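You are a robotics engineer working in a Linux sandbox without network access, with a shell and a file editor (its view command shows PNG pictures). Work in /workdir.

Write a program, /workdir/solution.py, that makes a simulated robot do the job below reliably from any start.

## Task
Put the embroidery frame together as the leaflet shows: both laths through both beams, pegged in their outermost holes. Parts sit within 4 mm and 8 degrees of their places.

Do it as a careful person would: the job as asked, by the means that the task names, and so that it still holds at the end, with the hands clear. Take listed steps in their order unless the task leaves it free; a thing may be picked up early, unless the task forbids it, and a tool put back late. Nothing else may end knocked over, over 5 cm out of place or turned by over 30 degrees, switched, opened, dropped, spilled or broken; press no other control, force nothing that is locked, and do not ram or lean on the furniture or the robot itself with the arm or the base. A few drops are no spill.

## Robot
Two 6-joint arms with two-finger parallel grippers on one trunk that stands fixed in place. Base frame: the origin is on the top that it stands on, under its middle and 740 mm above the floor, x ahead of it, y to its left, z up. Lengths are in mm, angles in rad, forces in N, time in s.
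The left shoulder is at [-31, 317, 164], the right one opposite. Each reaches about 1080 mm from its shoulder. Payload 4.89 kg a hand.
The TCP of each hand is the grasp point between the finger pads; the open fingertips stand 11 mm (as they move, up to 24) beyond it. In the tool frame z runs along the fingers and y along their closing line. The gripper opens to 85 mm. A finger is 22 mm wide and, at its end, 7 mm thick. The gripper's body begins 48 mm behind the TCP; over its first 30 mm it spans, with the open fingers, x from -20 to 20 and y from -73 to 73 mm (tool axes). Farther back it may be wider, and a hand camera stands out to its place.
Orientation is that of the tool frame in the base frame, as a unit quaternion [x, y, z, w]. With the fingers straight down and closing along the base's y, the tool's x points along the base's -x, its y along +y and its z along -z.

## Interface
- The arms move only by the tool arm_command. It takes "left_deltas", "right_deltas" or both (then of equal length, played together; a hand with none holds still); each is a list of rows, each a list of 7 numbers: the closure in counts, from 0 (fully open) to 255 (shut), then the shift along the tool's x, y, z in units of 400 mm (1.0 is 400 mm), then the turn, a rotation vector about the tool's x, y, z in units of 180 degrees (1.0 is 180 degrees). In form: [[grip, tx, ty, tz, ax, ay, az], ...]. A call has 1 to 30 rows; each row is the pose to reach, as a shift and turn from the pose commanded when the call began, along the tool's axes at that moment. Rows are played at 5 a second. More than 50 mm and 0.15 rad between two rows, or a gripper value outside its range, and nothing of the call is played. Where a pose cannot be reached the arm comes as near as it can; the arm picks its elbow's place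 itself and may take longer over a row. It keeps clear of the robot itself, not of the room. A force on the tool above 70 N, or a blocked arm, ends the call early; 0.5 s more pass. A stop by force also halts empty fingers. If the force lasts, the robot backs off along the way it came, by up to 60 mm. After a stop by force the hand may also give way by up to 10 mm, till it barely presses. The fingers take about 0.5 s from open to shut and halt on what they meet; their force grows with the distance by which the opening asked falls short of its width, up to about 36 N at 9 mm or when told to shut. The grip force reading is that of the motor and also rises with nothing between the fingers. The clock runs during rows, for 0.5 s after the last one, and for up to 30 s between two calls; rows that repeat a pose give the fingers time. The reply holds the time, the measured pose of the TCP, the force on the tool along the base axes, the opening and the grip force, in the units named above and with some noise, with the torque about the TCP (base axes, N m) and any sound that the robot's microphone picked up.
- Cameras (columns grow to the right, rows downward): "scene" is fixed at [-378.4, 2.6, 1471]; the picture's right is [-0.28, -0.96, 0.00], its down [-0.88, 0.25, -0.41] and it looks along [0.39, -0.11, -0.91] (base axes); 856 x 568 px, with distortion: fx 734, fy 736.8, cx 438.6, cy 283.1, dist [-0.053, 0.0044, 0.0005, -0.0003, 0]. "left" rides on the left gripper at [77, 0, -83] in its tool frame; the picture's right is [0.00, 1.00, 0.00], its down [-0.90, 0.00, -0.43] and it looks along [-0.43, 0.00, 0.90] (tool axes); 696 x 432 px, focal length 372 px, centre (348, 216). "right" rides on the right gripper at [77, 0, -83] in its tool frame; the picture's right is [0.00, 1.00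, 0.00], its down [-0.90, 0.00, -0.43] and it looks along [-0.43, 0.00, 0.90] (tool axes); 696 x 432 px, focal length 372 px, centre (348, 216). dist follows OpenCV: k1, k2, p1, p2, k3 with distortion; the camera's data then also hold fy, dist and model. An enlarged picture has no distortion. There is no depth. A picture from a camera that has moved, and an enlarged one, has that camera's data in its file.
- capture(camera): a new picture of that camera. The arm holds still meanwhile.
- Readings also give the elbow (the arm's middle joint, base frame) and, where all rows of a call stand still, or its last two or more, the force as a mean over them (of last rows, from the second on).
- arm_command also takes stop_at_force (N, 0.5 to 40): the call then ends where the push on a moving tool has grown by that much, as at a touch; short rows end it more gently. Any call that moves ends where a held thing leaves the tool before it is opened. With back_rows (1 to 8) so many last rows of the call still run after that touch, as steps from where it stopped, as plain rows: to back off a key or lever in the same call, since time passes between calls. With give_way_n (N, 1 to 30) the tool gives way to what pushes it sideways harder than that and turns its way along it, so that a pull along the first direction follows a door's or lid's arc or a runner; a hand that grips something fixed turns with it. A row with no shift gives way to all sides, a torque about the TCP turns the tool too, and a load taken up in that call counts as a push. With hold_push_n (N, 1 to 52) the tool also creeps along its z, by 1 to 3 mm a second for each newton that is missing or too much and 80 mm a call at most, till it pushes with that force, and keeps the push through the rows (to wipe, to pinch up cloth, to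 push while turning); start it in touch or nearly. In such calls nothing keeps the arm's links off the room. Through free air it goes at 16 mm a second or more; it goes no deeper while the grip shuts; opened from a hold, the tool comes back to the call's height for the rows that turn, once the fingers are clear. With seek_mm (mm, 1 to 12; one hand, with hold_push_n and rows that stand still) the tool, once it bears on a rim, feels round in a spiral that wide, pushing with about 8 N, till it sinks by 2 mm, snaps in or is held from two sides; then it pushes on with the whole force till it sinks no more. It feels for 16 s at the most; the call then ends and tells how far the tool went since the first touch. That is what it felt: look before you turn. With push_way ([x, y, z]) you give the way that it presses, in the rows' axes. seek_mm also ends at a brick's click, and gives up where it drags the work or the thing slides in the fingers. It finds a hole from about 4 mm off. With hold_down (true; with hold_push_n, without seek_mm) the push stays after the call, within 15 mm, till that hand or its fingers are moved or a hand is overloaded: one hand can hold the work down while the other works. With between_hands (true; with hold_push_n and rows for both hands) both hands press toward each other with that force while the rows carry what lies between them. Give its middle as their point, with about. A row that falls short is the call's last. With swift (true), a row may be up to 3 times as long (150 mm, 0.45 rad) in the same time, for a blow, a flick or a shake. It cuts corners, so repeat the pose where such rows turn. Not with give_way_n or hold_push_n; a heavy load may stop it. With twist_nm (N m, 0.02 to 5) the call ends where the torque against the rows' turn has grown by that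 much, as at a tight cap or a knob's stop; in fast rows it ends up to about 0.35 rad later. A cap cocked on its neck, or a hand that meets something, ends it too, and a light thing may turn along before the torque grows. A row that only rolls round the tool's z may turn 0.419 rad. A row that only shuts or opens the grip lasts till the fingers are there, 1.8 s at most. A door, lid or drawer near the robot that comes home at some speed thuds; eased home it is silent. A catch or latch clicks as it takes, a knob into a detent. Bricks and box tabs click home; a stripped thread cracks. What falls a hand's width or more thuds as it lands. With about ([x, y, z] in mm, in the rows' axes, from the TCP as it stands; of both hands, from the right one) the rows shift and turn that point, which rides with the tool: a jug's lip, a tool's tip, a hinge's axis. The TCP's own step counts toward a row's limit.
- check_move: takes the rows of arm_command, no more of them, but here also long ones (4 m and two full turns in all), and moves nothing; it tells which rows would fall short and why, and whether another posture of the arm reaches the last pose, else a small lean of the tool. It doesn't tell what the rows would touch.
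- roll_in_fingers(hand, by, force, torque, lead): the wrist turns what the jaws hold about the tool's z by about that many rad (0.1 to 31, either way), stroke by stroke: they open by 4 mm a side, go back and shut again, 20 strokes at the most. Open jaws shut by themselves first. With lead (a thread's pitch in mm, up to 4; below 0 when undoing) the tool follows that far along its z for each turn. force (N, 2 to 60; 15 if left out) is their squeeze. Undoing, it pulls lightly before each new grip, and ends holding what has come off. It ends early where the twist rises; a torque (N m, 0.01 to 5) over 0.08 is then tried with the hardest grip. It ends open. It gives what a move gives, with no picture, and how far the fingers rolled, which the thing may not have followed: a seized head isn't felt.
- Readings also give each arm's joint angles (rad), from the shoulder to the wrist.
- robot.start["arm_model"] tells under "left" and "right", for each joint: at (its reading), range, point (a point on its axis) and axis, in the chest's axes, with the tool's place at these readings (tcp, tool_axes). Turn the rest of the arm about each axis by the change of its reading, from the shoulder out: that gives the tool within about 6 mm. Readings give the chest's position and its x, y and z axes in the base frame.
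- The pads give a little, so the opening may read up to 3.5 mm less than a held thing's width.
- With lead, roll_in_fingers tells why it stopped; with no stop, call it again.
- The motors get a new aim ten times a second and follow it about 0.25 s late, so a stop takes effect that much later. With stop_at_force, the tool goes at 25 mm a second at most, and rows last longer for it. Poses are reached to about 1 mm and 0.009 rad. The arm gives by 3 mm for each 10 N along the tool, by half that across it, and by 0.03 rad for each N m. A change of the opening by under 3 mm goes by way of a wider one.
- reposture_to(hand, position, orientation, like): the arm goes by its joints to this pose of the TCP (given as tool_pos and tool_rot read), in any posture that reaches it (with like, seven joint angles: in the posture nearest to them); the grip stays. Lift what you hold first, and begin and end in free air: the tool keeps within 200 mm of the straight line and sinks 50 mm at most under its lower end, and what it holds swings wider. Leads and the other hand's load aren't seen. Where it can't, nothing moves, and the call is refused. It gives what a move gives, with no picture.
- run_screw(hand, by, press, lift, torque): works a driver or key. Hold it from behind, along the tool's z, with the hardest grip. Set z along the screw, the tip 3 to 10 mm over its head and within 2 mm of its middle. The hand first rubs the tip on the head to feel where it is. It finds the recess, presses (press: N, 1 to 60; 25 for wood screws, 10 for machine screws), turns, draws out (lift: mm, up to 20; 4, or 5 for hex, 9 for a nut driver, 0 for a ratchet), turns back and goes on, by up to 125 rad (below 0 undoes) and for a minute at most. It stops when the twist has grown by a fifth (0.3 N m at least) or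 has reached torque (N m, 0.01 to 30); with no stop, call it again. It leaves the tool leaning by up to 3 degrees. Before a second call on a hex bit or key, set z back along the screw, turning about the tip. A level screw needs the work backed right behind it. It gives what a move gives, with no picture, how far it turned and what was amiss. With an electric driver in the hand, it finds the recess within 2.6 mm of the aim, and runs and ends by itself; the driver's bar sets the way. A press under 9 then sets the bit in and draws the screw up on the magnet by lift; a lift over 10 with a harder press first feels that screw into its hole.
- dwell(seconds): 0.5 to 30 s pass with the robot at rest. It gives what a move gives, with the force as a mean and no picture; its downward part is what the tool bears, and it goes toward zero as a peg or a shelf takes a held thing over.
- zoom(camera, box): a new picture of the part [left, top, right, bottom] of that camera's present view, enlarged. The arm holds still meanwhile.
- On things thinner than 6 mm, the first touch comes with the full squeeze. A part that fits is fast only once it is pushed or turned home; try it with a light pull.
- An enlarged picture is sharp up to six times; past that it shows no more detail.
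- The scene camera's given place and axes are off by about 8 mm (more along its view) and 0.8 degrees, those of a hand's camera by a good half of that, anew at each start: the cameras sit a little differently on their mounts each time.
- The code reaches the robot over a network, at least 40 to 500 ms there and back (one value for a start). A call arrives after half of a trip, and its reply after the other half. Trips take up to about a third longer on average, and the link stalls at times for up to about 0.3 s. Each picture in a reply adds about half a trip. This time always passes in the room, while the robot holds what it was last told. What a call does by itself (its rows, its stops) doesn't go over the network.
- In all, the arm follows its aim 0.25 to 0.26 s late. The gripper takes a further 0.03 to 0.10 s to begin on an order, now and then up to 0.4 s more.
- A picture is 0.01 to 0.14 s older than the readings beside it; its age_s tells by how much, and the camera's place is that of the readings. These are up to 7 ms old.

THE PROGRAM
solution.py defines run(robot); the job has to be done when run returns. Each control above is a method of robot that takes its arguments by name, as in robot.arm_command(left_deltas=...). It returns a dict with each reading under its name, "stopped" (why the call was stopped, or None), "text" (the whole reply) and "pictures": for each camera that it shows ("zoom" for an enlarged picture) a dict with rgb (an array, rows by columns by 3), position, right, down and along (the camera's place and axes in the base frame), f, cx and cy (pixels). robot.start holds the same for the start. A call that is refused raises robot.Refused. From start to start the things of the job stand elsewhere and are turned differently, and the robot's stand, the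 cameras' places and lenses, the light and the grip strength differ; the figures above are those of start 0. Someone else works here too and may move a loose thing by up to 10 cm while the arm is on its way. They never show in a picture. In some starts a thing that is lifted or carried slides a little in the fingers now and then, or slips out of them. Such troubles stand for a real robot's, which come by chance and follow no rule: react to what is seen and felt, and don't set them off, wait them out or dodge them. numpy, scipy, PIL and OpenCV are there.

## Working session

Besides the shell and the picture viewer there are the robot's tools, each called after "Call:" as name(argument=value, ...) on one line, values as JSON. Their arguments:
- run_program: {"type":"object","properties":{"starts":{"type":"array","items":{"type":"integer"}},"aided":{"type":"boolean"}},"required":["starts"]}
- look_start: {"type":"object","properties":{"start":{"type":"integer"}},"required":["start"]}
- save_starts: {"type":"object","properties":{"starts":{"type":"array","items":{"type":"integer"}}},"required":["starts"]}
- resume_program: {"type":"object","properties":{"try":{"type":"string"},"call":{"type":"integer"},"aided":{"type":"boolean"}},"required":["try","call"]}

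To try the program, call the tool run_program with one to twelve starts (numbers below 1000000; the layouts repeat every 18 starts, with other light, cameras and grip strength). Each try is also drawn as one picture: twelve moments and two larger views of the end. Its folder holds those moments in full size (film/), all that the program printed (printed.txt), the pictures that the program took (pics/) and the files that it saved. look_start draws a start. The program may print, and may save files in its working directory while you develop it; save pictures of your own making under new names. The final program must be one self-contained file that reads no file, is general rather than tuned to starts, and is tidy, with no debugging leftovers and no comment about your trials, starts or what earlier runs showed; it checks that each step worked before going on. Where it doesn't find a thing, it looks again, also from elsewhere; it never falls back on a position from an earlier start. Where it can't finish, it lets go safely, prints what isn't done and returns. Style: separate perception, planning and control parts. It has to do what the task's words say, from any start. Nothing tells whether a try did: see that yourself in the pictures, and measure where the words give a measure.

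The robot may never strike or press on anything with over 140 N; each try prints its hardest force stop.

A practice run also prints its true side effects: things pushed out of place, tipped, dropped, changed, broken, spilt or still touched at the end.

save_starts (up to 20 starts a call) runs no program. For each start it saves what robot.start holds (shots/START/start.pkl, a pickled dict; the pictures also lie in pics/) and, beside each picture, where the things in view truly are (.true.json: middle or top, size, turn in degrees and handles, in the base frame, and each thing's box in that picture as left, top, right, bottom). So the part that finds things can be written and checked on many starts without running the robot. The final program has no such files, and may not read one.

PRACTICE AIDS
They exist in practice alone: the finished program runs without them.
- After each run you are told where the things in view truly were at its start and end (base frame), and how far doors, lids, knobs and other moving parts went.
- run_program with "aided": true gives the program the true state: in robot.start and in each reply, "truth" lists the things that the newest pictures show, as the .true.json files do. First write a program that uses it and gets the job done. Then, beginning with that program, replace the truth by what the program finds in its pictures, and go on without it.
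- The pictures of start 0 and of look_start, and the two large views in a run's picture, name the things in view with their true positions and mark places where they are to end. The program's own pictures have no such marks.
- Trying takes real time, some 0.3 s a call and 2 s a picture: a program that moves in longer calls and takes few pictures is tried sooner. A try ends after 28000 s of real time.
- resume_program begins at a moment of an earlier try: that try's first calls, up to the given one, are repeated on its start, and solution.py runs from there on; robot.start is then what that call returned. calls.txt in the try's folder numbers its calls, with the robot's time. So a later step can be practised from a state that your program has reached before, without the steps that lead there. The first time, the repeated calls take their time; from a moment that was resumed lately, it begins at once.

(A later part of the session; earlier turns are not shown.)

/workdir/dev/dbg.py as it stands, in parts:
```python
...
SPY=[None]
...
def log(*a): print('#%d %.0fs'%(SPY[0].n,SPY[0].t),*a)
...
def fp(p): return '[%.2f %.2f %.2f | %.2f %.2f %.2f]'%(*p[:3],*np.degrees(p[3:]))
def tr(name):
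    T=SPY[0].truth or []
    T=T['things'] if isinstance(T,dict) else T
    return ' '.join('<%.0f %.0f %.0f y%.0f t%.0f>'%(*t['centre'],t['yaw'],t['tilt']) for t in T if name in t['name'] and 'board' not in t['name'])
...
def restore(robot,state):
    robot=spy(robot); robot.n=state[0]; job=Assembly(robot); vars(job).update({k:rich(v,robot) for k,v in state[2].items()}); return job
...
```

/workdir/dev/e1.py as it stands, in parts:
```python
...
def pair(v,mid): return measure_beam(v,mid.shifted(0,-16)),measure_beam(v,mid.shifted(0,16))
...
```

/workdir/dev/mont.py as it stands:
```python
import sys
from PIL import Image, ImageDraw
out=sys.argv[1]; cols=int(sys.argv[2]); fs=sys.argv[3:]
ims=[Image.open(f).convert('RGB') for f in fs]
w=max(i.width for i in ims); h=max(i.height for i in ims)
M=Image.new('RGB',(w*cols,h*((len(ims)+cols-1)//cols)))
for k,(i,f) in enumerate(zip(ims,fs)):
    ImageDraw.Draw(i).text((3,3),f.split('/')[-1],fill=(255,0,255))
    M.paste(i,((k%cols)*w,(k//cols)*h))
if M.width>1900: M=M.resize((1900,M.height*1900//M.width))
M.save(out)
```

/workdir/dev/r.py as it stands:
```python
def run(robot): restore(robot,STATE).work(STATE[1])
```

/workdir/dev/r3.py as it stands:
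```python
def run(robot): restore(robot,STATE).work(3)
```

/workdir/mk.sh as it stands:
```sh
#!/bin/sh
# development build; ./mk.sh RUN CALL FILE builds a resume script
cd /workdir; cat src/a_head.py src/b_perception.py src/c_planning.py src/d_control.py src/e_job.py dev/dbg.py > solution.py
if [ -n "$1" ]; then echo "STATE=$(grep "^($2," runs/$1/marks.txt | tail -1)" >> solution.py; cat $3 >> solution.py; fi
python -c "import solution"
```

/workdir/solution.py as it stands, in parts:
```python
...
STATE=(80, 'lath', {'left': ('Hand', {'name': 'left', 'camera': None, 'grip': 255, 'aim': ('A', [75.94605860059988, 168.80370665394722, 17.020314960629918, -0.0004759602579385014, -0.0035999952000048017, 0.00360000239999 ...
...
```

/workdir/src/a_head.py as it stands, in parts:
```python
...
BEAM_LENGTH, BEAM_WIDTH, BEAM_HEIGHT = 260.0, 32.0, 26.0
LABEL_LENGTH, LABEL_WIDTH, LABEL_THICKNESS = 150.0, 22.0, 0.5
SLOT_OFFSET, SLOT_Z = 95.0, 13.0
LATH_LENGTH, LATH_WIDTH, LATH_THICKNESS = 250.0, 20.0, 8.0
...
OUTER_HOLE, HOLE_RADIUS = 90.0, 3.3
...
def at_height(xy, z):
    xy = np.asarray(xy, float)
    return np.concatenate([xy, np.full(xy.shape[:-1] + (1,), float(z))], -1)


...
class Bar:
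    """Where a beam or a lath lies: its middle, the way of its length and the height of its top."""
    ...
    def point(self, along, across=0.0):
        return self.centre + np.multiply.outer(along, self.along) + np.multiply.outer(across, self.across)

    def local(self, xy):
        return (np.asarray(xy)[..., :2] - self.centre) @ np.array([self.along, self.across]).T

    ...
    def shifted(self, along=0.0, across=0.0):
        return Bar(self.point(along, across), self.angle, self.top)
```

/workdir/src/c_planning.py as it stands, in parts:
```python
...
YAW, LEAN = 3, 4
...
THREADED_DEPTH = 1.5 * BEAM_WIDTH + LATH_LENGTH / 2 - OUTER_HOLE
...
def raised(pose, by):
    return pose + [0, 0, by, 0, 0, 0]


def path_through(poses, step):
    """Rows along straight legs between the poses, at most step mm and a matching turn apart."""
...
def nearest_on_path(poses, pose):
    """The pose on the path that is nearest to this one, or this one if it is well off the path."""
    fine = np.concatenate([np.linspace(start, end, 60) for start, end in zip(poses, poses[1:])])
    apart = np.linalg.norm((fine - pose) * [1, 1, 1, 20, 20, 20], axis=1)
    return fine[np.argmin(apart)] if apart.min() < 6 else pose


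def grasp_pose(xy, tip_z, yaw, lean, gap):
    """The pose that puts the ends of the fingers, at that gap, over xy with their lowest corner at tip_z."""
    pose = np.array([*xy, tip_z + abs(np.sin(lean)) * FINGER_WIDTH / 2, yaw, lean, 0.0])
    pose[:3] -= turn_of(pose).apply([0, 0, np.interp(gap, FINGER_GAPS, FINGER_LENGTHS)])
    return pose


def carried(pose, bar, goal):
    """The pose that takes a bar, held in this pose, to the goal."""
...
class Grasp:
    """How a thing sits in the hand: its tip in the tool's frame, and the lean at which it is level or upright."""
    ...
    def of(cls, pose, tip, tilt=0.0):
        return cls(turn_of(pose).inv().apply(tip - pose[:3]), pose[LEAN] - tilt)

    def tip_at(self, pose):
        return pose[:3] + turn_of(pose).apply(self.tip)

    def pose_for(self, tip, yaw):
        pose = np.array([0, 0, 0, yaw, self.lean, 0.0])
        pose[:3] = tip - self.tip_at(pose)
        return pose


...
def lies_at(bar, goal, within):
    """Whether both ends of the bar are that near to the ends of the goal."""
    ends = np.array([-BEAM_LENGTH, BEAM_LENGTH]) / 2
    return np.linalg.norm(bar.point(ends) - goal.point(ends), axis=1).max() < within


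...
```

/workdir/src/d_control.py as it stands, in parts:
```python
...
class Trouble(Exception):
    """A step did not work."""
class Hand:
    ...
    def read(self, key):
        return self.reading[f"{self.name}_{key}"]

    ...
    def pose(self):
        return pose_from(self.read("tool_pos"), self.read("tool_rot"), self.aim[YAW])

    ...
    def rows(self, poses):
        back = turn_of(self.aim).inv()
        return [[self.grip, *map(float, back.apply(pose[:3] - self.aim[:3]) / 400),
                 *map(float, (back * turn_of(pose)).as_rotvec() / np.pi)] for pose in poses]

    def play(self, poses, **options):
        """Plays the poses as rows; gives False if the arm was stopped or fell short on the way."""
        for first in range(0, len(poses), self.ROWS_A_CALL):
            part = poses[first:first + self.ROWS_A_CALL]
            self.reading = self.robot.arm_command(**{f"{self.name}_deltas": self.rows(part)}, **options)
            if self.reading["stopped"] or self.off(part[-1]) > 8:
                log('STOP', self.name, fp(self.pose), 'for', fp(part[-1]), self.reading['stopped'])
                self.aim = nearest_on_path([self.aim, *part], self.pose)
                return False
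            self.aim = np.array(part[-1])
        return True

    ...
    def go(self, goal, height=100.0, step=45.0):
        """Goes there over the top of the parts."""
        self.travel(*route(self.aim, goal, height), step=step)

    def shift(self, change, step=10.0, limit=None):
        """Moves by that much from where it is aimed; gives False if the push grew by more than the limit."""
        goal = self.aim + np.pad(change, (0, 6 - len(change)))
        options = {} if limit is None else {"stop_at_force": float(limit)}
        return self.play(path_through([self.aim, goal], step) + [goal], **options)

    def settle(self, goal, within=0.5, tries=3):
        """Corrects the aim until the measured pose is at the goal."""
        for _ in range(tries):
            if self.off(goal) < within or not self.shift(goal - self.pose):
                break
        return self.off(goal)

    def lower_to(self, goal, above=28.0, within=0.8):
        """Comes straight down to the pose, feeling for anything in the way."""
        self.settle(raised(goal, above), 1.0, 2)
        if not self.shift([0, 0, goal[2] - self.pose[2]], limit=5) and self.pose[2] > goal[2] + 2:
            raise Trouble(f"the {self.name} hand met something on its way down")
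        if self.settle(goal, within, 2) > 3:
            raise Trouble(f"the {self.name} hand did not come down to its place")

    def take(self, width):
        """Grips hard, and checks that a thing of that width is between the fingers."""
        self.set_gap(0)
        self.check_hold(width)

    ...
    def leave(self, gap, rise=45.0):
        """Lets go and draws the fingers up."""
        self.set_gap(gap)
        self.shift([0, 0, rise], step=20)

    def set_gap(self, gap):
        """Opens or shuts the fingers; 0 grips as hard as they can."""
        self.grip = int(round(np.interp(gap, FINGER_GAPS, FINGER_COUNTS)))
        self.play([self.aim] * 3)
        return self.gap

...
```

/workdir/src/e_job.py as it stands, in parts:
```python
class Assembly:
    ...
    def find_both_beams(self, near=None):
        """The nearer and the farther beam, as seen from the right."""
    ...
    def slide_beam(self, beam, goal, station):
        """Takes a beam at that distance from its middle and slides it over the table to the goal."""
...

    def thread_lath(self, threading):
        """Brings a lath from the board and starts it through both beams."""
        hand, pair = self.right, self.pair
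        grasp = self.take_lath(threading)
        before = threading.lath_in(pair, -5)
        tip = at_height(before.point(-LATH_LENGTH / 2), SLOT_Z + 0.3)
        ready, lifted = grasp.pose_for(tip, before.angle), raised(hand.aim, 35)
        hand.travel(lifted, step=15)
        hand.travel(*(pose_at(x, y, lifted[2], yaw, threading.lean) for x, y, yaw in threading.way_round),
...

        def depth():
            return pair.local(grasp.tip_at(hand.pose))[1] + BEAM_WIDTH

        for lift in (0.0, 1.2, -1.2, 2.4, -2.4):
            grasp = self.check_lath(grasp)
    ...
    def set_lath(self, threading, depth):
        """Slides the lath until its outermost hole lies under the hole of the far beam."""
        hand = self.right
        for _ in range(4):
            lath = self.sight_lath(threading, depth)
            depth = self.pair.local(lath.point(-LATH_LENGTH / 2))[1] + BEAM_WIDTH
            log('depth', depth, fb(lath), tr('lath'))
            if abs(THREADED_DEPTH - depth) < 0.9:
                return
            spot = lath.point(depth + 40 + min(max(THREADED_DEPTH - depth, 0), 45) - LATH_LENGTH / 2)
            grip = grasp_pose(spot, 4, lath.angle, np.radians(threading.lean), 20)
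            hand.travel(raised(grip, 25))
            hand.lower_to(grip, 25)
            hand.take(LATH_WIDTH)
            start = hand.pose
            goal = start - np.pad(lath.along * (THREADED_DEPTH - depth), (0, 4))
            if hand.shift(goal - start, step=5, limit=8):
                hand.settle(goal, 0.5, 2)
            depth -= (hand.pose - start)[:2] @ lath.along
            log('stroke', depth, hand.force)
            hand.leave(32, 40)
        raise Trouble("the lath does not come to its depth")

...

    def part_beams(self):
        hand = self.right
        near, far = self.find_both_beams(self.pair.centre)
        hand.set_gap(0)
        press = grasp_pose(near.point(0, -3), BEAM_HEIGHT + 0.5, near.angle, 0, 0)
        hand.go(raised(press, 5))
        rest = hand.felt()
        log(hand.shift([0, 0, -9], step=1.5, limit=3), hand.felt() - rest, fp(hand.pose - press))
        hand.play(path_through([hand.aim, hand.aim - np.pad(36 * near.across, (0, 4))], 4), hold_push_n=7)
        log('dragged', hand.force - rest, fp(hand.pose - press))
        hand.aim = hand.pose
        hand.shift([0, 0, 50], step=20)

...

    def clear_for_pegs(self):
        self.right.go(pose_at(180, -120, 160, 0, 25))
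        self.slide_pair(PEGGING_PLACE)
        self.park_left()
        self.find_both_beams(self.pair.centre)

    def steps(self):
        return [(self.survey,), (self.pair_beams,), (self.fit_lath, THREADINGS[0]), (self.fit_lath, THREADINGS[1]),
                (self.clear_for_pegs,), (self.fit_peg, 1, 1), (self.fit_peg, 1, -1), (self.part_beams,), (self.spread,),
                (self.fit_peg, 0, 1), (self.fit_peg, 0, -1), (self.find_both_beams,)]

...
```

```bash
cd /workdir; python - <<'EOF'
p='src/d_control.py'; s=open(p).read()
a=s.index("    def play("); b=s.index("    def go(")
s=s[:a]+'''    def play(self, poses, slack=8.0, **options):
        """Plays the poses as rows; gives False if the arm was stopped or fell short by more than the slack."""
        for first in range(0, len(poses), self.ROWS_A_CALL):
            part = poses[first:first + self.ROWS_A_CALL]
            self.reading = self.robot.arm_command(**{f"{self.name}_deltas": self.rows(part)}, **options)
            if self.reading["stopped"] or self.off(part[-1]) > slack:
                log('STOP', self.name, fp(self.pose), 'for', fp(part[-1]), str(self.reading['stopped'])[:90], self.force)
                self.aim = nearest_on_path([self.aim, *part], self.pose)
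                return False
            self.aim = np.array(part[-1])
        return True

    def off(self, goal):
        """How far the tool is from that pose, in mm; a turn counts by what it does 60 mm away."""
        return np.abs((goal - self.pose) * [1, 1, 1, 60, 60, 60]).max()

    def travel(self, *goals, step=45.0):
        """Goes through free air, by way of these poses."""
        arrived = self.play(path_through([self.aim, *goals], step) + [goals[-1]], slack=20)
        if arrived and self.off(self.aim) > 6:
            log('OFF', self.name, fp(self.pose - self.aim))
            self.aim = self.pose
            arrived = self.shift(goals[-1] - self.aim)
        if not arrived:
            raise Trouble(f"the {self.name} arm did not get to {np.round(goals[-1][:3])}")
        self.aim += (self.pose - self.aim) * [0.2, 0.2, 0.2, 0.05, 0.05, 0.05]

'''+s[b:]
open(p,'w').write(s)
p='src/e_job.py'; s=open(p).read()
a=s.index("            start = hand.pose\n            goal = start - np.pad(lath.along"); b=s.index("            log('stroke'")
s=s[:a]+'''            tip, sag = lath.point(-LATH_LENGTH / 2), sag_in_slot(depth)
            grasp = Grasp.of(hand.pose, at_height(tip, SLOT_Z - 0.4 + sag * depth), sag)
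            hand.shift(grasp.pose_for(at_height(tip, SLOT_Z), hand.pose[YAW]) - hand.pose)
            log('level', hand.force, hand.read('wrist_torque'))
            if hand.shift(self.pair.across * (THREADED_DEPTH - self.depth_of(grasp)), step=5, limit=10):
                hand.shift(self.pair.across * (THREADED_DEPTH - self.depth_of(grasp)), limit=10)
            depth = self.depth_of(grasp)
'''+s[b:]
s=s.replace('''        def depth():
            return pair.local(grasp.tip_at(hand.pose))[1] + BEAM_WIDTH

''','')
s=s.replace("depth()","self.depth_of(grasp)")
s=s.replace('''    def thread_lath(self''','''    def depth_of(self, grasp):
        """How far the tip of the held lath is in its slot."""
        return self.pair.local(grasp.tip_at(self.right.pose))[1] + BEAM_WIDTH

    def thread_lath(self''')
open(p,'w').write(s)
p='src/c_planning.py'; s=open(p).read()
s+='''
def sag_in_slot(depth):
    """By how much the tip of a loose lath points up, when it is that deep in the slots."""
    return 1.1 / np.clip(depth - 10, 20, 2 * BEAM_WIDTH)

'''
open(p,'w').write(s)
EOF
./mk.sh 026_start16 80 dev/r3.py
```

```text
(no output)
```

Call:
resume_program(try="026_start16", call=80, aided=true)

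```text
start 16: the program crashed; ended at 334 s after 121 calls; force stops 0; side effects: frame beam b is still touched; picture: runs/028_start16/film.png
truly, at the start (base frame, mm): frame beam middle [71.0, 129.0, 13.0], turned -68.0 degrees; frame beam middle [146.0, 304.0, 13.0], turned -102.0 degrees; frame lath middle [108.0, -160.0, 24.0], turned -90.0 degrees; frame lath middle [108.0, -212.0, 24.0], turned -90.0 degrees; brass peg middle [33.0, -270.0, 32.0], turned 90.0 degrees; brass peg middle [83.0, -270.0, 32.0], turned 90.0 degrees; brass peg middle [133.0, -270.0, 32.0], turned 90.0 degrees; brass peg middle [183.0, -270.0, 32.0], turned 90.0 degrees; frame leaflet middle [457.0, 65.0, 133.0], turned -80.0 degrees; yellow t-shirt middle [322.0, -444.0, 9.0], its own corners (two of the hem, then the upper outer ends) [[388.0, -323.0, 2.0], [381.0, -324.0, 16.0], [459.0, -425.0, 9.0], [468.0, -435.0, 10.0]], the middle of its top edge [226.0, -347.0, 23.0], 32% lying open
truly, at the end (base frame, mm): frame beam middle [136.0, 215.0, 13.0], turned -91.0 degrees; frame beam middle [135.0, 263.0, 13.0], turned -89.0 degrees; frame lath middle [41.0, 170.0, 12.0], turned -180.0 degrees; frame lath middle [231.0, 174.0, 12.0], turned -180.0 degrees; brass peg middle [33.0, -270.0, 32.0], turned 90.0 degrees; brass peg middle [83.0, -270.0, 32.0], turned 90.0 degrees; brass peg middle [40.0, 261.0, 23.0], turned 106.0 degrees; brass peg middle [230.0, 264.0, 23.0], turned -45.0 degrees; frame leaflet middle [457.0, 65.0, 133.0], turned -80.0 degrees; pink scarf middle [345.0, 508.0, 18.0], its own corners [[384.0, 483.0, 1.0], [445.0, 590.0, 1.0], [250.0, 601.0, 1.0], [215.0, 441.0, 1.0]], 37% lying open; peg board middle [198.0, 240.0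, -332.0], turned -90.0 degrees; lath board middle [108.0, -215.0, 17.0], turned -90.0 degrees
21 -0.59 | 0.02 -0.08 -0.09] <33 -270 32 y90 t0> <83 -270 32 y90 t0> <133 -270 32 y90 t0> <229 266 24 y0 t0>
#168 288s lifted [ 0.4  0.2 -0.5] 14.9
#171 295s hole [ 39.12 265.4 ] [ 39.97 265.34] in hand None
#177 301s    in True [ 0.17 -0.01 25.8 ] [ 0.3  1.6 -0.8]
#178 303s    in True [ 0.07 -0.41 21.1 ] [-0.3  1.1 -0.2]
#179 304s    in True [ 0.17 -0.51 17.2 ] [ 0.   1.  -0.7]
#180 306s    in True [ 0.17 -0.31 13.1 ] [ 0.7  1.1 -0.3]
#181 307s    in True [ 0.37 -0.01  9.2 ] [ 0.9  0.6 -1.2]
#182 308s    in True [0.17 0.09 5.2 ] [ 0.6  1.4 -0.4]
#183 310s    in True [ 0.37 -0.01  1.81] [-0.2 -0.1  3.6]
#186 312s seated [ 39.69 265.58] [ 39.12 265.4 ] <33 -270 32 y90 t0> <83 -270 32 y90 t0> <39 265 24 y0 t0> <229 266 24 y0 t0>
#186 312s MARK 7
#188 314s beams (135.19 233.68 0.20d z26.0) (134.44 265.61 0.17d z26.0) rel [-0.64 31.93] <135 234 13 y-90 t0> <134 266 13 y-90 t0>
#192 321s STOP right [134.60 231.20 49.80 | 0.34 -0.11 -0.11] for [135.10 230.74 46.54 | 0.21 -0.01 -0.01] stopped in row 6 (right hand): the force on the tool changed by as much as was asked; the  [ 0.1 -0.3  1. ]
#193 322s False [-0.6 -0.4 -0.2] [-0.60 0.52 -0.50 | 0.14 -0.11 -0.11]
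#194 324s dragged [-1.1  2.3  5.4] [-0.30 -34.98 -0.50 | 0.03 -0.12 -0.34]
#195 326s MARK 8
#197 328s beams (135.87 215.06 -1.04d z26.0) (134.90 262.70 1.35d z26.0) rel [-1.84 47.61] <136 215 13 y-91 t0> <135 263 13 y-89 t0>
#201 334s STOP right [126.50 215.60 46.20 | -1.03 -0.11 -0.23] for [126.25 215.44 33.72 | -0.94 -0.21 -0.33] stopped in row 3 (right hand): the force on the tool changed by as much as was asked; the  [ 0.6 -0.4  1.9]
Traceback (most recent call last):
  File "solution.py", line 1103, in run
    def run(robot): restore(robot,STATE).work(3)
                    ~~~~~~~~~~~~~~~~~~~~~~~~~^^^
  File "solution.py", line 1047, in work
    step(*arguments)
    ~~~~^^^^^^^^^^^^
  File "solution.py", line 1031, in spread
    self.slide_beam(near, goal, -10)
    ~~~~~~~~~~~~~~~^^^^^^^^^^^^^^^^^
  File "solution.py", line 765, in slide_beam
    hand.lower_to(grip, within=2)
    ~~~~~~~~~~~~~^^^^^^^^^^^^^^^^
  File "solution.py", line 671, in lower_to
    raise Trouble(f"the {self.name} hand met something on its way down")
<run_path>.Trouble: the right hand met something on its way down
```

```bash
cd /workdir; cat runs/028_start16/printed.txt | cut -c1-260
```

```text
#80 0s MARK 3
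#84 149s OFF left [-0.19 -1.02 6.32 | 0.32 0.35 -0.34]
#92 171s sight (122.66 228.22 9.76d z26.0) (117.26 259.63 9.71d z26.0) [array([ 29.18, 212.2 ]), array([ 23.79, 243.58])] <122 228 13 y-80 t0> <117 260 13 y-80 t0>
#102 185s lath (107.99 -159.95 0.04d z28.0) (108.18 -159.62 0.34d z28.0) [0.29 -0.33 0.35 | 0.21 -0.35 -0.53]
#105 192s track [ 0.26 -0.12 -0.33] [-0.22 -0.04  0.  ]
#106 193s ready [0.11 0.16 -0.04 | 0.01 -0.07 0.11] [-0.01  0.12 -0.14]
#107 195s enter True 12.076912086772488 12.309008123875056 [-0.4 -0.7 -0.2]
#108 197s through True 41.572407433059965 12.609008123875057 [ 0.7 -0.3 -0.8]
#112 201s depth 41.75888102973879 (46.26 114.36 -79.89d z16.0) <46 114 10 y-170 t2> <226 188 12 y-170 t1>
#116 206s level [ 0.1  0.  -0.5] [0.08, -0.01, 0.07]
#118 210s stroke 82.92674401764864 [-0.1 -0.3  0.1]
#122 214s depth 82.66997512977454 (39.47 154.70 -79.89d z16.0) <39 154 12 y-170 t1> <226 188 12 y-170 t1>
#122 214s MARK 4
#130 232s beams (135.04 233.69 0.25d z26.0) (134.97 265.62 0.17d z26.0) rel [ 0.07 31.94] <135 234 13 y-90 t0> <135 266 13 y-90 t0>
#130 232s MARK 5
#141 248s peg [ 182.21 -269.9 ] None [-0.01 -0.71 -0.29 | 0.07 -0.41 0.07] <33 -270 32 y90 t0> <83 -270 32 y90 t0> <133 -270 32 y90 t0> <182 -270 32 y90 t1>
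#142 250s lifted [-0.1 -0.2 -0.8] 14.9
#145 256s hole [229.8  265.82] [229.97 265.91] in hand None
#149 261s    in True [-0.37 -0.54 25.69] [ 0.2 -1.2  0.2]
#150 263s    in True [-0.17 -0.23 21.59] [-1.5 -0.5 -0.3]
#151 264s    in True [-0.37 -0.23 17.49] [ 0.1 -0.8  0.5]
#152 265s    in True [-0.87  0.17 12.89] [ 0.  -0.7 -0.2]
#153 267s    in True [-0.87  0.27  8.89] [ 0.1 -0.1  0.7]
#154 268s    in True [-0.67  0.57  4.99] [-1.   0.8  0.4]
#155 270s    in True [-0.57  0.57  1.89] [ 0.2 -0.6  3.5]
#158 272s seated [229.49 266.62] [229.8  265.82] <33 -270 32 y90 t0> <83 -270 32 y90 t0> <133 -270 32 y90 t0> <229 266 24 y0 t0>
#158 272s MARK 6
#167 286s peg [ 133.22 -269.93] None [0.08 0.21 -0.59 | 0.02 -0.08 -0.09] <33 -270 32 y90 t0> <83 -270 32 y90 t0> <133 -270 32 y90 t0> <229 266 24 y0 t0>
#168 288s lifted [ 0.4  0.2 -0.5] 14.9
#171 295s hole [ 39.12 265.4 ] [ 39.97 265.34] in hand None
#177 301s    in True [ 0.17 -0.01 25.8 ] [ 0.3  1.6 -0.8]
#178 303s    in True [ 0.07 -0.41 21.1 ] [-0.3  1.1 -0.2]
#179 304s    in True [ 0.17 -0.51 17.2 ] [ 0.   1.  -0.7]
#180 306s    in True [ 0.17 -0.31 13.1 ] [ 0.7  1.1 -0.3]
#181 307s    in True [ 0.37 -0.01  9.2 ] [ 0.9  0.6 -1.2]
#182 308s    in True [0.17 0.09 5.2 ] [ 0.6  1.4 -0.4]
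#183 310s    in True [ 0.37 -0.01  1.81] [-0.2 -0.1  3.6]
#186 312s seated [ 39.69 265.58] [ 39.12 265.4 ] <33 -270 32 y90 t0> <83 -270 32 y90 t0> <39 265 24 y0 t0> <229 266 24 y0 t0>
#186 312s MARK 7
#188 314s beams (135.19 233.68 0.20d z26.0) (134.44 265.61 0.17d z26.0) rel [-0.64 31.93] <135 234 13 y-90 t0> <134 266 13 y-90 t0>
#192 321s STOP right [134.60 231.20 49.80 | 0.34 -0.11 -0.11] for [135.10 230.74 46.54 | 0.21 -0.01 -0.01] stopped in row 6 (right hand): the force on the tool changed by as much as was asked; the  [ 0.1 -0.3  1. ]
#193 322s False [-0.6 -0.4 -0.2] [-0.60 0.52 -0.50 | 0.14 -0.11 -0.11]
#194 324s dragged [-1.1  2.3  5.4] [-0.30 -34.98 -0.50 | 0.03 -0.12 -0.34]
#195 326s MARK 8
#197 328s beams (135.87 215.06 -1.04d z26.0) (134.90 262.70 1.35d z26.0) rel [-1.84 47.61] <136 215 13 y-91 t0> <135 263 13 y-89 t0>
#201 334s STOP right [126.50 215.60 46.20 | -1.03 -0.11 -0.23] for [126.25 215.44 33.72 | -0.94 -0.21 -0.33] stopped in row 3 (right hand): the force on the tool changed by as much as was asked; the  [ 0.6 -0.4  1.9]
Traceback (most recent call last):
  File "solution.py", line 1103, in run
    def run(robot): restore(robot,STATE).work(3)
                    ~~~~~~~~~~~~~~~~~~~~~~~~~^^^
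  File "solution.py", line 1047, in work
    step(*arguments)
    ~~~~^^^^^^^^^^^^
  File "solution.py", line 1031, in spread
    self.slide_beam(near, goal, -10)
    ~~~~~~~~~~~~~~~^^^^^^^^^^^^^^^^^
  File "solution.py", line 765, in slide_beam
    hand.lower_to(grip, within=2)
    ~~~~~~~~~~~~~^^^^^^^^^^^^^^^^
  File "solution.py", line 671, in lower_to
    raise Trouble(f"the {self.name} hand met something on its way down")
<run_path>.Trouble: the right hand met something on its way down
```

```bash
cd /workdir; python - <<'EOF'
p='src/e_job.py'; s=open(p).read()
a=s.index("    def part_beams"); b=s.index("    def clear_for_pegs")
s=s[:a]+'''    def draw_aside(self, beam, by):
        """Slides a beam that has no room for a finger behind it, with the fingertips pressed on its top."""
        hand = self.right
        press = grasp_pose(beam.point(0, 4), BEAM_HEIGHT + LABEL_THICKNESS, beam.angle, 0, 0)
        hand.set_gap(0)
        hand.go(raised(press, 6))
        hand.settle(raised(press, 4), 1.0, 2)
        hand.shift([0, 0, -9], step=1.5, limit=3)
        if abs(hand.pose[2] - press[2]) > 3:
            raise Trouble("the beam is not where it was")
        rest = hand.force
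        hand.play([hand.aim] * 6 + path_through([hand.aim, hand.aim + np.pad(by * beam.across, (0, 4))], 3), hold_push_n=12)
        log('dragged', hand.force - rest, fp(hand.pose - press))
        hand.aim[2] = hand.pose[2]
        hand.shift([0, 0, 50], step=20)

    def spread(self):
        """Slides the near beam along the laths to their outermost holes."""
        for _ in range(10):
            near, far = self.find_both_beams(np.mean([beam.centre for beam in self.beams], 0))
            goal = far.shifted(0, -2 * OUTER_HOLE)
            if lies_at(near, goal, 1.2):
                return
            if near.local(far.centre)[1] < BEAM_WIDTH + 25:
                self.draw_aside(near, -36)
            else:
                self.slide_beam(near, goal, -10)

'''+s[b:]
s=s.replace("(self.part_beams,), ","")
open(p,'w').write(s)
EOF
./mk.sh 028_start16 186 dev/r.py
```

```text
(no output)
```

Call:
resume_program(try="028_start16", call=186, aided=true)

```text
start 16: the program ran to its end; ended at 545 s after 161 calls; force stops 0; side effects: none; picture: runs/029_start16/film.png
truly, at the start (base frame, mm): frame beam middle [71.0, 129.0, 13.0], turned -68.0 degrees; frame beam middle [146.0, 304.0, 13.0], turned -102.0 degrees; frame lath middle [108.0, -160.0, 24.0], turned -90.0 degrees; frame lath middle [108.0, -212.0, 24.0], turned -90.0 degrees; brass peg middle [33.0, -270.0, 32.0], turned 90.0 degrees; brass peg middle [83.0, -270.0, 32.0], turned 90.0 degrees; brass peg middle [133.0, -270.0, 32.0], turned 90.0 degrees; brass peg middle [183.0, -270.0, 32.0], turned 90.0 degrees; frame leaflet middle [457.0, 65.0, 133.0], turned -80.0 degrees; yellow t-shirt middle [322.0, -444.0, 9.0], its own corners (two of the hem, then the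 upper outer ends) [[388.0, -323.0, 2.0], [381.0, -324.0, 16.0], [459.0, -425.0, 9.0], [468.0, -435.0, 10.0]], the middle of its top edge [226.0, -347.0, 23.0], 32% lying open
truly, at the end (base frame, mm): frame beam middle [131.0, -110.0, 13.0], turned -93.0 degrees; frame beam middle [140.0, 70.0, 13.0], turned -93.0 degrees; frame lath middle [40.0, -16.0, 13.0], turned 177.0 degrees; frame lath middle [230.0, -25.0, 13.0], turned 177.0 degrees; brass peg middle [36.0, -106.0, 24.0], turned 0.0 degrees; brass peg middle [226.0, -114.0, 24.0], turned 0.0 degrees; brass peg middle [44.0, 74.0, 24.0], turned -137.0 degrees; brass peg middle [234.0, 65.0, 24.0], turned -138.0 degrees; frame leaflet middle [457.0, 65.0, 133.0], turned -80.0 degrees
z26.0) (138.42 -93.81 1.72d z26.0)
#281 455s beams (131.27 -110.33 -2.60d z26.0) (139.45 69.45 -2.54d z26.0) rel [  0.02 179.97] <131 -110 13 y-93 t0> <140 70 13 y-93 t0>
#281 455s MARK 8
#290 468s peg [  82.31 -270.69] None [-0.11 -0.13 -0.39 | 0.12 0.25 -0.12] <33 -271 32 y90 t0> <82 -271 32 y90 t2> <44 74 24 y-137 t0> <234 65 24 y-138 t0>
#291 470s lifted [-0.6 -0.8  0.4] 15.2
#294 476s hole None [ 226.17 -114.64] in hand None
#301 484s    in True [-0.15  0.75 25.88] [-0.4  0.   0.9]
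#302 485s    in True [-0.25  0.75 22.08] [-0.9 -0.1 -0.8]
#303 487s    in True [-0.25  0.65 17.78] [-0.8 -0.2  0.7]
#304 488s    in True [-0.15  0.55 13.78] [ 0.1  0.1 -0.4]
#305 489s    in True [-0.25  0.95  9.68] [-0.5 -0.6  0. ]
#306 491s    in True [-0.05  0.75  5.38] [ 0.1 -0.5 -0.5]
#307 492s STOP right [234.10 -114.10 53.90 | 0.13 30.13 -0.03] for [233.83 -114.47 53.50 | 0.10 30.14 0.09] stopped in row 4 (right hand): the force on the tool changed by as much as was asked; the  [-0.6  0.8  0. ]
#307 492s    in False [0.05 0.55 1.78] [-1.2  0.4  0.4]
#310 495s seated [ 226.37 -113.92] [ 226.17 -114.64] <33 -271 32 y90 t0> <226 -114 24 y0 t0> <44 74 24 y-137 t0> <234 65 24 y-138 t0>
#310 495s MARK 9
#314 502s NOT FOUND a peg [108.00 -250.00 120.00 | 90.00 32.00 0.00]
#323 512s peg [  32.9  -270.86] None [0.10 0.04 0.51 | -0.02 0.23 0.09] <33 -271 32 y90 t0> <226 -114 24 y0 t0> <44 74 24 y-137 t0> <234 65 24 y-138 t0>
#324 514s lifted [0.  0.7 0.7] 14.7
#327 521s hole [  36.46 -105.75] [  36.37 -106.02] in hand None
#334 529s    in True [-0.15  0.83 26.94] [-0.6  1.4  1.4]
#335 530s    in True [-1.15 -0.47 21.64] [-0.6  0.7  0.7]
#336 532s    in True [-0.55  0.43 17.95] [ 0.8  0.6 -0.1]
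#337 533s    in True [-0.55  0.43 14.34] [-0.1 -0.3  0.7]
#338 534s    in True [-1.15 -0.27  9.45] [0.3 0.2 0.1]
#339 536s    in True [-0.95 -0.17  5.84] [0.3 0.8 0.8]
#340 537s STOP right [44.10 -106.10 54.60 | -0.31 30.49 -0.15] for [44.18 -105.92 53.86 | -0.25 30.57 0.07] stopped in row 4 (right hand): the force on the tool changed by as much as was asked; the  [ 0.8 -0.3  0.2]
#340 537s    in False [-0.75 -0.18  1.64] [0.8 0.1 0.9]
#343 540s seated [  35.89 -105.92] [  36.46 -105.75] <36 -106 24 y0 t0> <226 -114 24 y0 t0> <44 74 24 y-137 t0> <234 65 24 y-138 t0>
#343 540s MARK 10
#345 543s NOT FOUND both beams [150.00 200.00 200.00 | 0.00 25.00 0.00]
#347 545s beams (130.81 -109.86 -2.56d z26.0) (139.31 69.65 -2.50d z26.0) rel [  0.45 179.72] <131 -110 13 y-93 t0> <140 70 13 y-93 t0>
```

```bash
cd /workdir; cat runs/029_start16/printed.txt | cut -c1-260; head -3 runs/028_start16/calls.txt; tail -1 runs/028_start16/calls.txt
```

```text
#186 0s MARK 7
#188 314s beams (135.04 233.71 0.22d z26.0) (134.33 265.70 0.19d z26.0) rel [-0.59 31.99] <135 234 13 y-90 t0> <134 266 13 y-90 t0>
#192 320s STOP right [135.20 237.40 49.80 | 0.34 0.12 0.23] for [135.85 237.24 44.74 | 0.10 0.22 0.11] stopped in row 5 (right hand): the force on the tool changed by as much as was asked; the  [ 0.3 -1.1  0. ]
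#193 324s dragged [-1.3  6.3 11.7] [0.97 -32.71 -0.40 | 0.12 -0.00 -0.46]
#195 328s OFF right [0.42 0.30 -6.28 | 0.05 -0.04 -0.25]
#197 329s NOT FOUND both beams [177.38 249.70 132.68 | 0.00 25.00 0.00]
#199 331s NOT FOUND both beams [150.00 200.00 200.00 | 0.00 25.00 0.00]
#201 333s beams (135.42 201.26 -1.09d z26.0) (134.75 256.35 3.03d z26.0) rel [-1.72 55.07] <136 201 13 y-91 t0> <135 257 13 y-87 t0>
#205 339s STOP right [135.10 205.00 50.10 | -1.03 -0.12 0.11] for [135.49 205.15 45.06 | -1.15 0.00 -0.11] stopped in row 4 (right hand): the force on the tool changed by as much as was asked; the  [ 0.3 -0.3  1.4]
#206 343s dragged [-1.5  7.1 10.9] [-0.19 -33.36 -0.50 | -0.05 -0.11 -0.46]
#209 346s NOT FOUND both beams [177.78 228.81 132.68 | 0.00 25.00 0.00]
#211 348s beams (135.72 168.41 -1.32d z26.0) (134.56 224.98 3.77d z26.0) rel [-2.47 56.53] <136 168 13 y-91 t0> <135 225 13 y-86 t0>
#215 354s STOP right [136.20 172.80 49.80 | -1.37 -0.23 0.23] for [136.55 172.25 48.34 | -1.48 -0.11 -0.00] stopped in row 5 (right hand): the force on the tool changed by as much as was asked; the  [ 0.6 -0.2 -0.4]
#216 358s dragged [-0.4  6.7 12.5] [0.08 -33.21 -0.50 | -0.17 -0.11 -0.46]
#219 362s beams (134.96 133.84 -3.09d z26.0) (135.64 190.48 1.96d z26.0) rel [-2.37 56.59] <135 134 13 y-93 t0> <135 190 13 y-88 t0>
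#223 368s STOP right [135.10 137.60 49.80 | -3.44 0.00 -0.00] for [135.16 137.87 48.50 | -3.31 0.11 0.00] stopped in row 5 (right hand): the force on the tool changed by as much as was asked; the  [-0.3  0.4  0.5]
#224 372s dragged [ 0.   7.2 12.6] [-1.18 -32.74 -0.30 | -0.35 -0.09 -0.69]
#227 375s beams (133.58 101.39 -3.14d z26.0) (134.31 158.00 1.92d z26.0) rel [-2.37 56.57] <133 101 13 y-93 t0> <134 158 13 y-88 t0>
#231 381s STOP right [133.20 105.70 50.00 | -3.09 -0.22 -0.24] for [133.64 105.37 48.26 | -3.19 0.01 -0.33] stopped in row 4 (right hand): the force on the tool changed by as much as was asked; the  [ 0.  -0.5  0.1]
#232 385s dragged [-0.8  6.3 10.8] [-1.80 -32.68 -0.40 | 0.16 0.02 -0.92]
#235 389s NOT FOUND both beams [176.64 129.70 132.68 | 0.00 25.00 0.00]
#237 391s beams (132.57 69.69 -2.94d z26.0) (133.00 126.35 2.14d z26.0) rel [-2.48 56.61] <132 70 13 y-93 t0> <133 126 13 y-88 t0>
#241 397s STOP right [132.60 74.30 49.70 | -2.64 0.00 0.00] for [132.75 74.07 48.02 | -2.79 -0.00 -0.00] stopped in row 5 (right hand): the force on the tool changed by as much as was asked; the  [ 1.   0.2 -0.1]
#242 401s dragged [-3.   5.2 12. ] [-1.37 -32.98 -0.40 | 0.30 0.01 -0.57]
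#245 404s NOT FOUND both beams [175.48 98.02 132.68 | 0.00 25.00 0.00]
#247 406s beams (131.49 37.08 -0.72d z26.0) (129.84 93.62 4.33d z26.0) rel [-2.36 56.52] <131 37 13 y-91 t0> <130 93 13 y-86 t0>
#251 412s STOP right [132.60 41.30 49.90 | -0.69 -0.12 0.11] for [131.73 40.89 47.94 | -0.87 0.11 -0.11] stopped in row 5 (right hand): the force on the tool changed by as much as was asked; the  [0.4 0.9 0.5]
#252 417s dragged [-1.6  2.1 12.1] [0.36 -34.07 -0.70 | 0.15 -0.11 -0.46]
#255 420s NOT FOUND both beams [173.36 65.35 132.68 | 0.00 25.00 0.00]
#257 422s beams (132.06 26.18 -0.85d z26.0) (133.42 85.54 1.72d z26.0) rel [ 0.48 59.38] <132 26 13 y-91 t0> <133 85 13 y-88 t0>
#263 431s held (132.69 27.57 -0.86d z26.0) (132.06 26.18 -0.85d z26.0)
#269 440s beams (138.42 -93.81 1.72d z26.0) (139.65 69.64 -2.55d z26.0) rel [  6.15 163.35] <138 -94 13 y-88 t0> <140 70 13 y-93 t0>
#275 448s held (138.37 -93.09 1.76d z26.0) (138.42 -93.81 1.72d z26.0)
#281 455s beams (131.27 -110.33 -2.60d z26.0) (139.45 69.45 -2.54d z26.0) rel [  0.02 179.97] <131 -110 13 y-93 t0> <140 70 13 y-93 t0>
#281 455s MARK 8
#290 468s peg [  82.31 -270.69] None [-0.11 -0.13 -0.39 | 0.12 0.25 -0.12] <33 -271 32 y90 t0> <82 -271 32 y90 t2> <44 74 24 y-137 t0> <234 65 24 y-138 t0>
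#291 470s lifted [-0.6 -0.8  0.4] 15.2
#294 476s hole None [ 226.17 -114.64] in hand None
#301 484s    in True [-0.15  0.75 25.88] [-0.4  0.   0.9]
#302 485s    in True [-0.25  0.75 22.08] [-0.9 -0.1 -0.8]
#303 487s    in True [-0.25  0.65 17.78] [-0.8 -0.2  0.7]
#304 488s    in True [-0.15  0.55 13.78] [ 0.1  0.1 -0.4]
#305 489s    in True [-0.25  0.95  9.68] [-0.5 -0.6  0. ]
#306 491s    in True [-0.05  0.75  5.38] [ 0.1 -0.5 -0.5]
#307 492s STOP right [234.10 -114.10 53.90 | 0.13 30.13 -0.03] for [233.83 -114.47 53.50 | 0.10 30.14 0.09] stopped in row 4 (right hand): the force on the tool changed by as much as was asked; the  [-0.6  0.8  0. ]
#307 492s    in False [0.05 0.55 1.78] [-1.2  0.4  0.4]
#310 495s seated [ 226.37 -113.92] [ 226.17 -114.64] <33 -271 32 y90 t0> <226 -114 24 y0 t0> <44 74 24 y-137 t0> <234 65 24 y-138 t0>
#310 495s MARK 9
#314 502s NOT FOUND a peg [108.00 -250.00 120.00 | 90.00 32.00 0.00]
#323 512s peg [  32.9  -270.86] None [0.10 0.04 0.51 | -0.02 0.23 0.09] <33 -271 32 y90 t0> <226 -114 24 y0 t0> <44 74 24 y-137 t0> <234 65 24 y-138 t0>
#324 514s lifted [0.  0.7 0.7] 14.7
#327 521s hole [  36.46 -105.75] [  36.37 -106.02] in hand None
#334 529s    in True [-0.15  0.83 26.94] [-0.6  1.4  1.4]
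#335 530s    in True [-1.15 -0.47 21.64] [-0.6  0.7  0.7]
#336 532s    in True [-0.55  0.43 17.95] [ 0.8  0.6 -0.1]
#337 533s    in True [-0.55  0.43 14.34] [-0.1 -0.3  0.7]
#338 534s    in True [-1.15 -0.27  9.45] [0.3 0.2 0.1]
#339 536s    in True [-0.95 -0.17  5.84] [0.3 0.8 0.8]
#340 537s STOP right [44.10 -106.10 54.60 | -0.31 30.49 -0.15] for [44.18 -105.92 53.86 | -0.25 30.57 0.07] stopped in row 4 (right hand): the force on the tool changed by as much as was asked; the  [ 0.8 -0.3  0.2]
#340 537s    in False [-0.75 -0.18  1.64] [0.8 0.1 0.9]
#343 540s seated [  35.89 -105.92] [  36.46 -105.75] <36 -106 24 y0 t0> <226 -114 24 y0 t0> <44 74 24 y-137 t0> <234 65 24 y-138 t0>
#343 540s MARK 10
#345 543s NOT FOUND both beams [150.00 200.00 200.00 | 0.00 25.00 0.00]
#347 545s beams (130.81 -109.86 -2.56d z26.0) (139.31 69.65 -2.50d z26.0) rel [  0.45 179.72] <131 -110 13 y-93 t0> <140 70 13 y-93 t0>
1 6.6 s arm_command
2 10.4 s arm_command
3 14.2 s arm_command
201 334.0 s arm_command
```

```bash
cd /workdir; cat > dev/x.py <<'EOF'
def run(robot):
    job=restore(robot,STATE); robot=SPY[0]; R=job.right
    def truth(tag): robot.capture(camera='scene'); log(tag,tr('beam'),tr('lath'),R.force,R.read('wrist_torque'))
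    near,far=job.find_both_beams(job.pair.centre); job.draw_aside(near,-30)
    near,far=job.find_both_beams()
    grip=grasp_pose(near.point(0,-1),8,near.angle,0,32); R.set_gap(38); R.go(raised(grip,28)); R.lower_to(grip); R.take(32); truth('gripped')
    goal=Bar(near.centre,far.angle); R.settle(carried(R.pose,near,goal)); near=goal; truth('parallel')
    for k in range(6):
        R.shift(-near.across*20,step=5); truth('step')
    R.leave(42); job.find_both_beams()
EOF
./mk.sh 028_start16 186 dev/x.py
```

```text
(no output)
```

Call:
resume_program(try="028_start16", call=186, aided=true)

```text
start 16: the program ran to its end; ended at 355 s after 36 calls; force stops 0; side effects: none; picture: runs/030_start16/film.png
truly, at the start (base frame, mm): frame beam middle [71.0, 129.0, 13.0], turned -68.0 degrees; frame beam middle [146.0, 304.0, 13.0], turned -102.0 degrees; frame lath middle [108.0, -160.0, 24.0], turned -90.0 degrees; frame lath middle [108.0, -212.0, 24.0], turned -90.0 degrees; brass peg middle [33.0, -270.0, 32.0], turned 90.0 degrees; brass peg middle [83.0, -270.0, 32.0], turned 90.0 degrees; brass peg middle [133.0, -270.0, 32.0], turned 90.0 degrees; brass peg middle [183.0, -270.0, 32.0], turned 90.0 degrees; frame leaflet middle [457.0, 65.0, 133.0], turned -80.0 degrees; yellow t-shirt middle [322.0, -444.0, 9.0], its own corners (two of the hem, then the upper outer ends) [[388.0, -323.0, 2.0], [381.0, -324.0, 16.0], [459.0, -425.0, 9.0], [468.0, -435.0, 10.0]], the middle of its top edge [226.0, -347.0, 23.0], 32% lying open
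truly, at the end (base frame, mm): frame beam middle [133.0, 84.0, 13.0], turned -90.0 degrees; frame beam middle [137.0, 254.0, 13.0], turned -90.0 degrees; frame lath middle [40.0, 164.0, 13.0], turned 179.0 degrees; frame lath middle [230.0, 163.0, 13.0], turned 179.0 degrees; brass peg middle [33.0, -270.0, 32.0], turned 90.0 degrees; brass peg middle [83.0, -270.0, 32.0], turned 90.0 degrees; brass peg middle [42.0, 254.0, 24.0], turned 15.0 degrees; brass peg middle [232.0, 253.0, 24.0], turned 15.0 degrees; frame leaflet middle [457.0, 65.0, 133.0], turned -80.0 degrees
#188 314s beams (135.12 233.64 0.20d z26.0) (134.36 265.59 0.17d z26.0) rel [-0.66 31.95] <135 234 13 y-90 t0> <134 266 13 y-90 t0>
#192 320s STOP right [135.20 237.60 49.70 | 0.23 -0.00 -0.11] for [135.51 237.02 44.50 | 0.17 0.00 0.11] stopped in row 4 (right hand): the force on the tool changed by as much as was asked; the  [-0.3 -0.5  0.2]
#193 324s dragged [ 0.2  7.  11.1] [0.89 -27.04 -0.40 | 0.03 -0.12 -0.80]
#195 328s OFF right [-0.30 0.10 -6.30 | 0.03 -0.18 -0.12]
#197 328s beams (134.99 204.94 -2.02d z26.0) (137.25 254.75 -0.27d z26.0) rel [ 0.5  49.86] <135 205 13 y-92 t0> <137 255 13 y-90 t0>
#202 335s gripped <135 204 13 y-92 t0> <137 255 13 y-90 t0> <39 164 12 y178 t1> <229 164 12 y178 t1> [ 0.2 -0.9  0. ] [-0.03, 0.0, -0.02]
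#204 336s parallel <135 205 13 y-91 t0> <137 255 13 y-90 t0> <39 164 12 y178 t1> <229 165 12 y178 t1> [1.8 1.  2.7] [-0.01, 0.05, -0.01]
#206 338s step <135 184 13 y-91 t0> <137 255 13 y-90 t0> <39 164 12 y178 t0> <229 163 13 y178 t0> [-0.1 -0.3  4.8] [0.11, 0.06, 0.08]
#208 340s step <134 163 13 y-90 t0> <137 255 13 y-90 t0> <39 164 13 y178 t0> <229 163 13 y178 t0> [1.2 1.  3.3] [0.0, 0.43, -0.11]
#210 342s step <134 144 13 y-90 t0> <137 254 13 y-90 t0> <40 164 13 y179 t0> <230 163 13 y179 t0> [-1.5 -0.1  4.9] [0.08, 0.05, 0.09]
#212 344s step <134 124 13 y-90 t0> <137 254 13 y-90 t0> <40 164 13 y179 t0> <230 163 13 y179 t0> [-1.4  0.4  0.7] [0.09, 0.13, 0.06]
#214 345s step <134 104 13 y-90 t0> <137 254 13 y-90 t0> <40 164 13 y179 t0> <230 163 13 y179 t0> [-0.2  1.4  1.5] [-0.04, 0.32, -0.1]
#216 347s step <133 84 13 y-90 t0> <137 254 13 y-90 t0> <40 164 13 y179 t0> <230 163 13 y179 t0> [0.1 0.8 2.8] [0.13, 0.09, 0.15]
#220 353s NOT FOUND both beams [150.00 200.00 200.00 | 0.00 25.00 0.00]
#222 355s beams (133.07 83.95 -0.26d z26.0) (136.61 254.09 -0.27d z26.0) rel [  2.77 170.15] <133 84 13 y-90 t0> <137 254 13 y-90 t0>
```

```bash
cd /workdir; cat runs/030_start16/printed.txt | cut -c1-260; python dev/mont.py dev/m1.png 2 $(ls runs/030_start16/pics/*right.png | tail -4)
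```

```text
#188 314s beams (135.12 233.64 0.20d z26.0) (134.36 265.59 0.17d z26.0) rel [-0.66 31.95] <135 234 13 y-90 t0> <134 266 13 y-90 t0>
#192 320s STOP right [135.20 237.60 49.70 | 0.23 -0.00 -0.11] for [135.51 237.02 44.50 | 0.17 0.00 0.11] stopped in row 4 (right hand): the force on the tool changed by as much as was asked; the  [-0.3 -0.5  0.2]
#193 324s dragged [ 0.2  7.  11.1] [0.89 -27.04 -0.40 | 0.03 -0.12 -0.80]
#195 328s OFF right [-0.30 0.10 -6.30 | 0.03 -0.18 -0.12]
#197 328s beams (134.99 204.94 -2.02d z26.0) (137.25 254.75 -0.27d z26.0) rel [ 0.5  49.86] <135 205 13 y-92 t0> <137 255 13 y-90 t0>
#202 335s gripped <135 204 13 y-92 t0> <137 255 13 y-90 t0> <39 164 12 y178 t1> <229 164 12 y178 t1> [ 0.2 -0.9  0. ] [-0.03, 0.0, -0.02]
#204 336s parallel <135 205 13 y-91 t0> <137 255 13 y-90 t0> <39 164 12 y178 t1> <229 165 12 y178 t1> [1.8 1.  2.7] [-0.01, 0.05, -0.01]
#206 338s step <135 184 13 y-91 t0> <137 255 13 y-90 t0> <39 164 12 y178 t0> <229 163 13 y178 t0> [-0.1 -0.3  4.8] [0.11, 0.06, 0.08]
#208 340s step <134 163 13 y-90 t0> <137 255 13 y-90 t0> <39 164 13 y178 t0> <229 163 13 y178 t0> [1.2 1.  3.3] [0.0, 0.43, -0.11]
#210 342s step <134 144 13 y-90 t0> <137 254 13 y-90 t0> <40 164 13 y179 t0> <230 163 13 y179 t0> [-1.5 -0.1  4.9] [0.08, 0.05, 0.09]
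#212 344s step <134 124 13 y-90 t0> <137 254 13 y-90 t0> <40 164 13 y179 t0> <230 163 13 y179 t0> [-1.4  0.4  0.7] [0.09, 0.13, 0.06]
#214 345s step <134 104 13 y-90 t0> <137 254 13 y-90 t0> <40 164 13 y179 t0> <230 163 13 y179 t0> [-0.2  1.4  1.5] [-0.04, 0.32, -0.1]
#216 347s step <133 84 13 y-90 t0> <137 254 13 y-90 t0> <40 164 13 y179 t0> <230 163 13 y179 t0> [0.1 0.8 2.8] [0.13, 0.09, 0.15]
#220 353s NOT FOUND both beams [150.00 200.00 200.00 | 0.00 25.00 0.00]
#222 355s beams (133.07 83.95 -0.26d z26.0) (136.61 254.09 -0.27d z26.0) rel [  2.77 170.15] <133 84 13 y-90 t0> <137 254 13 y-90 t0>
```

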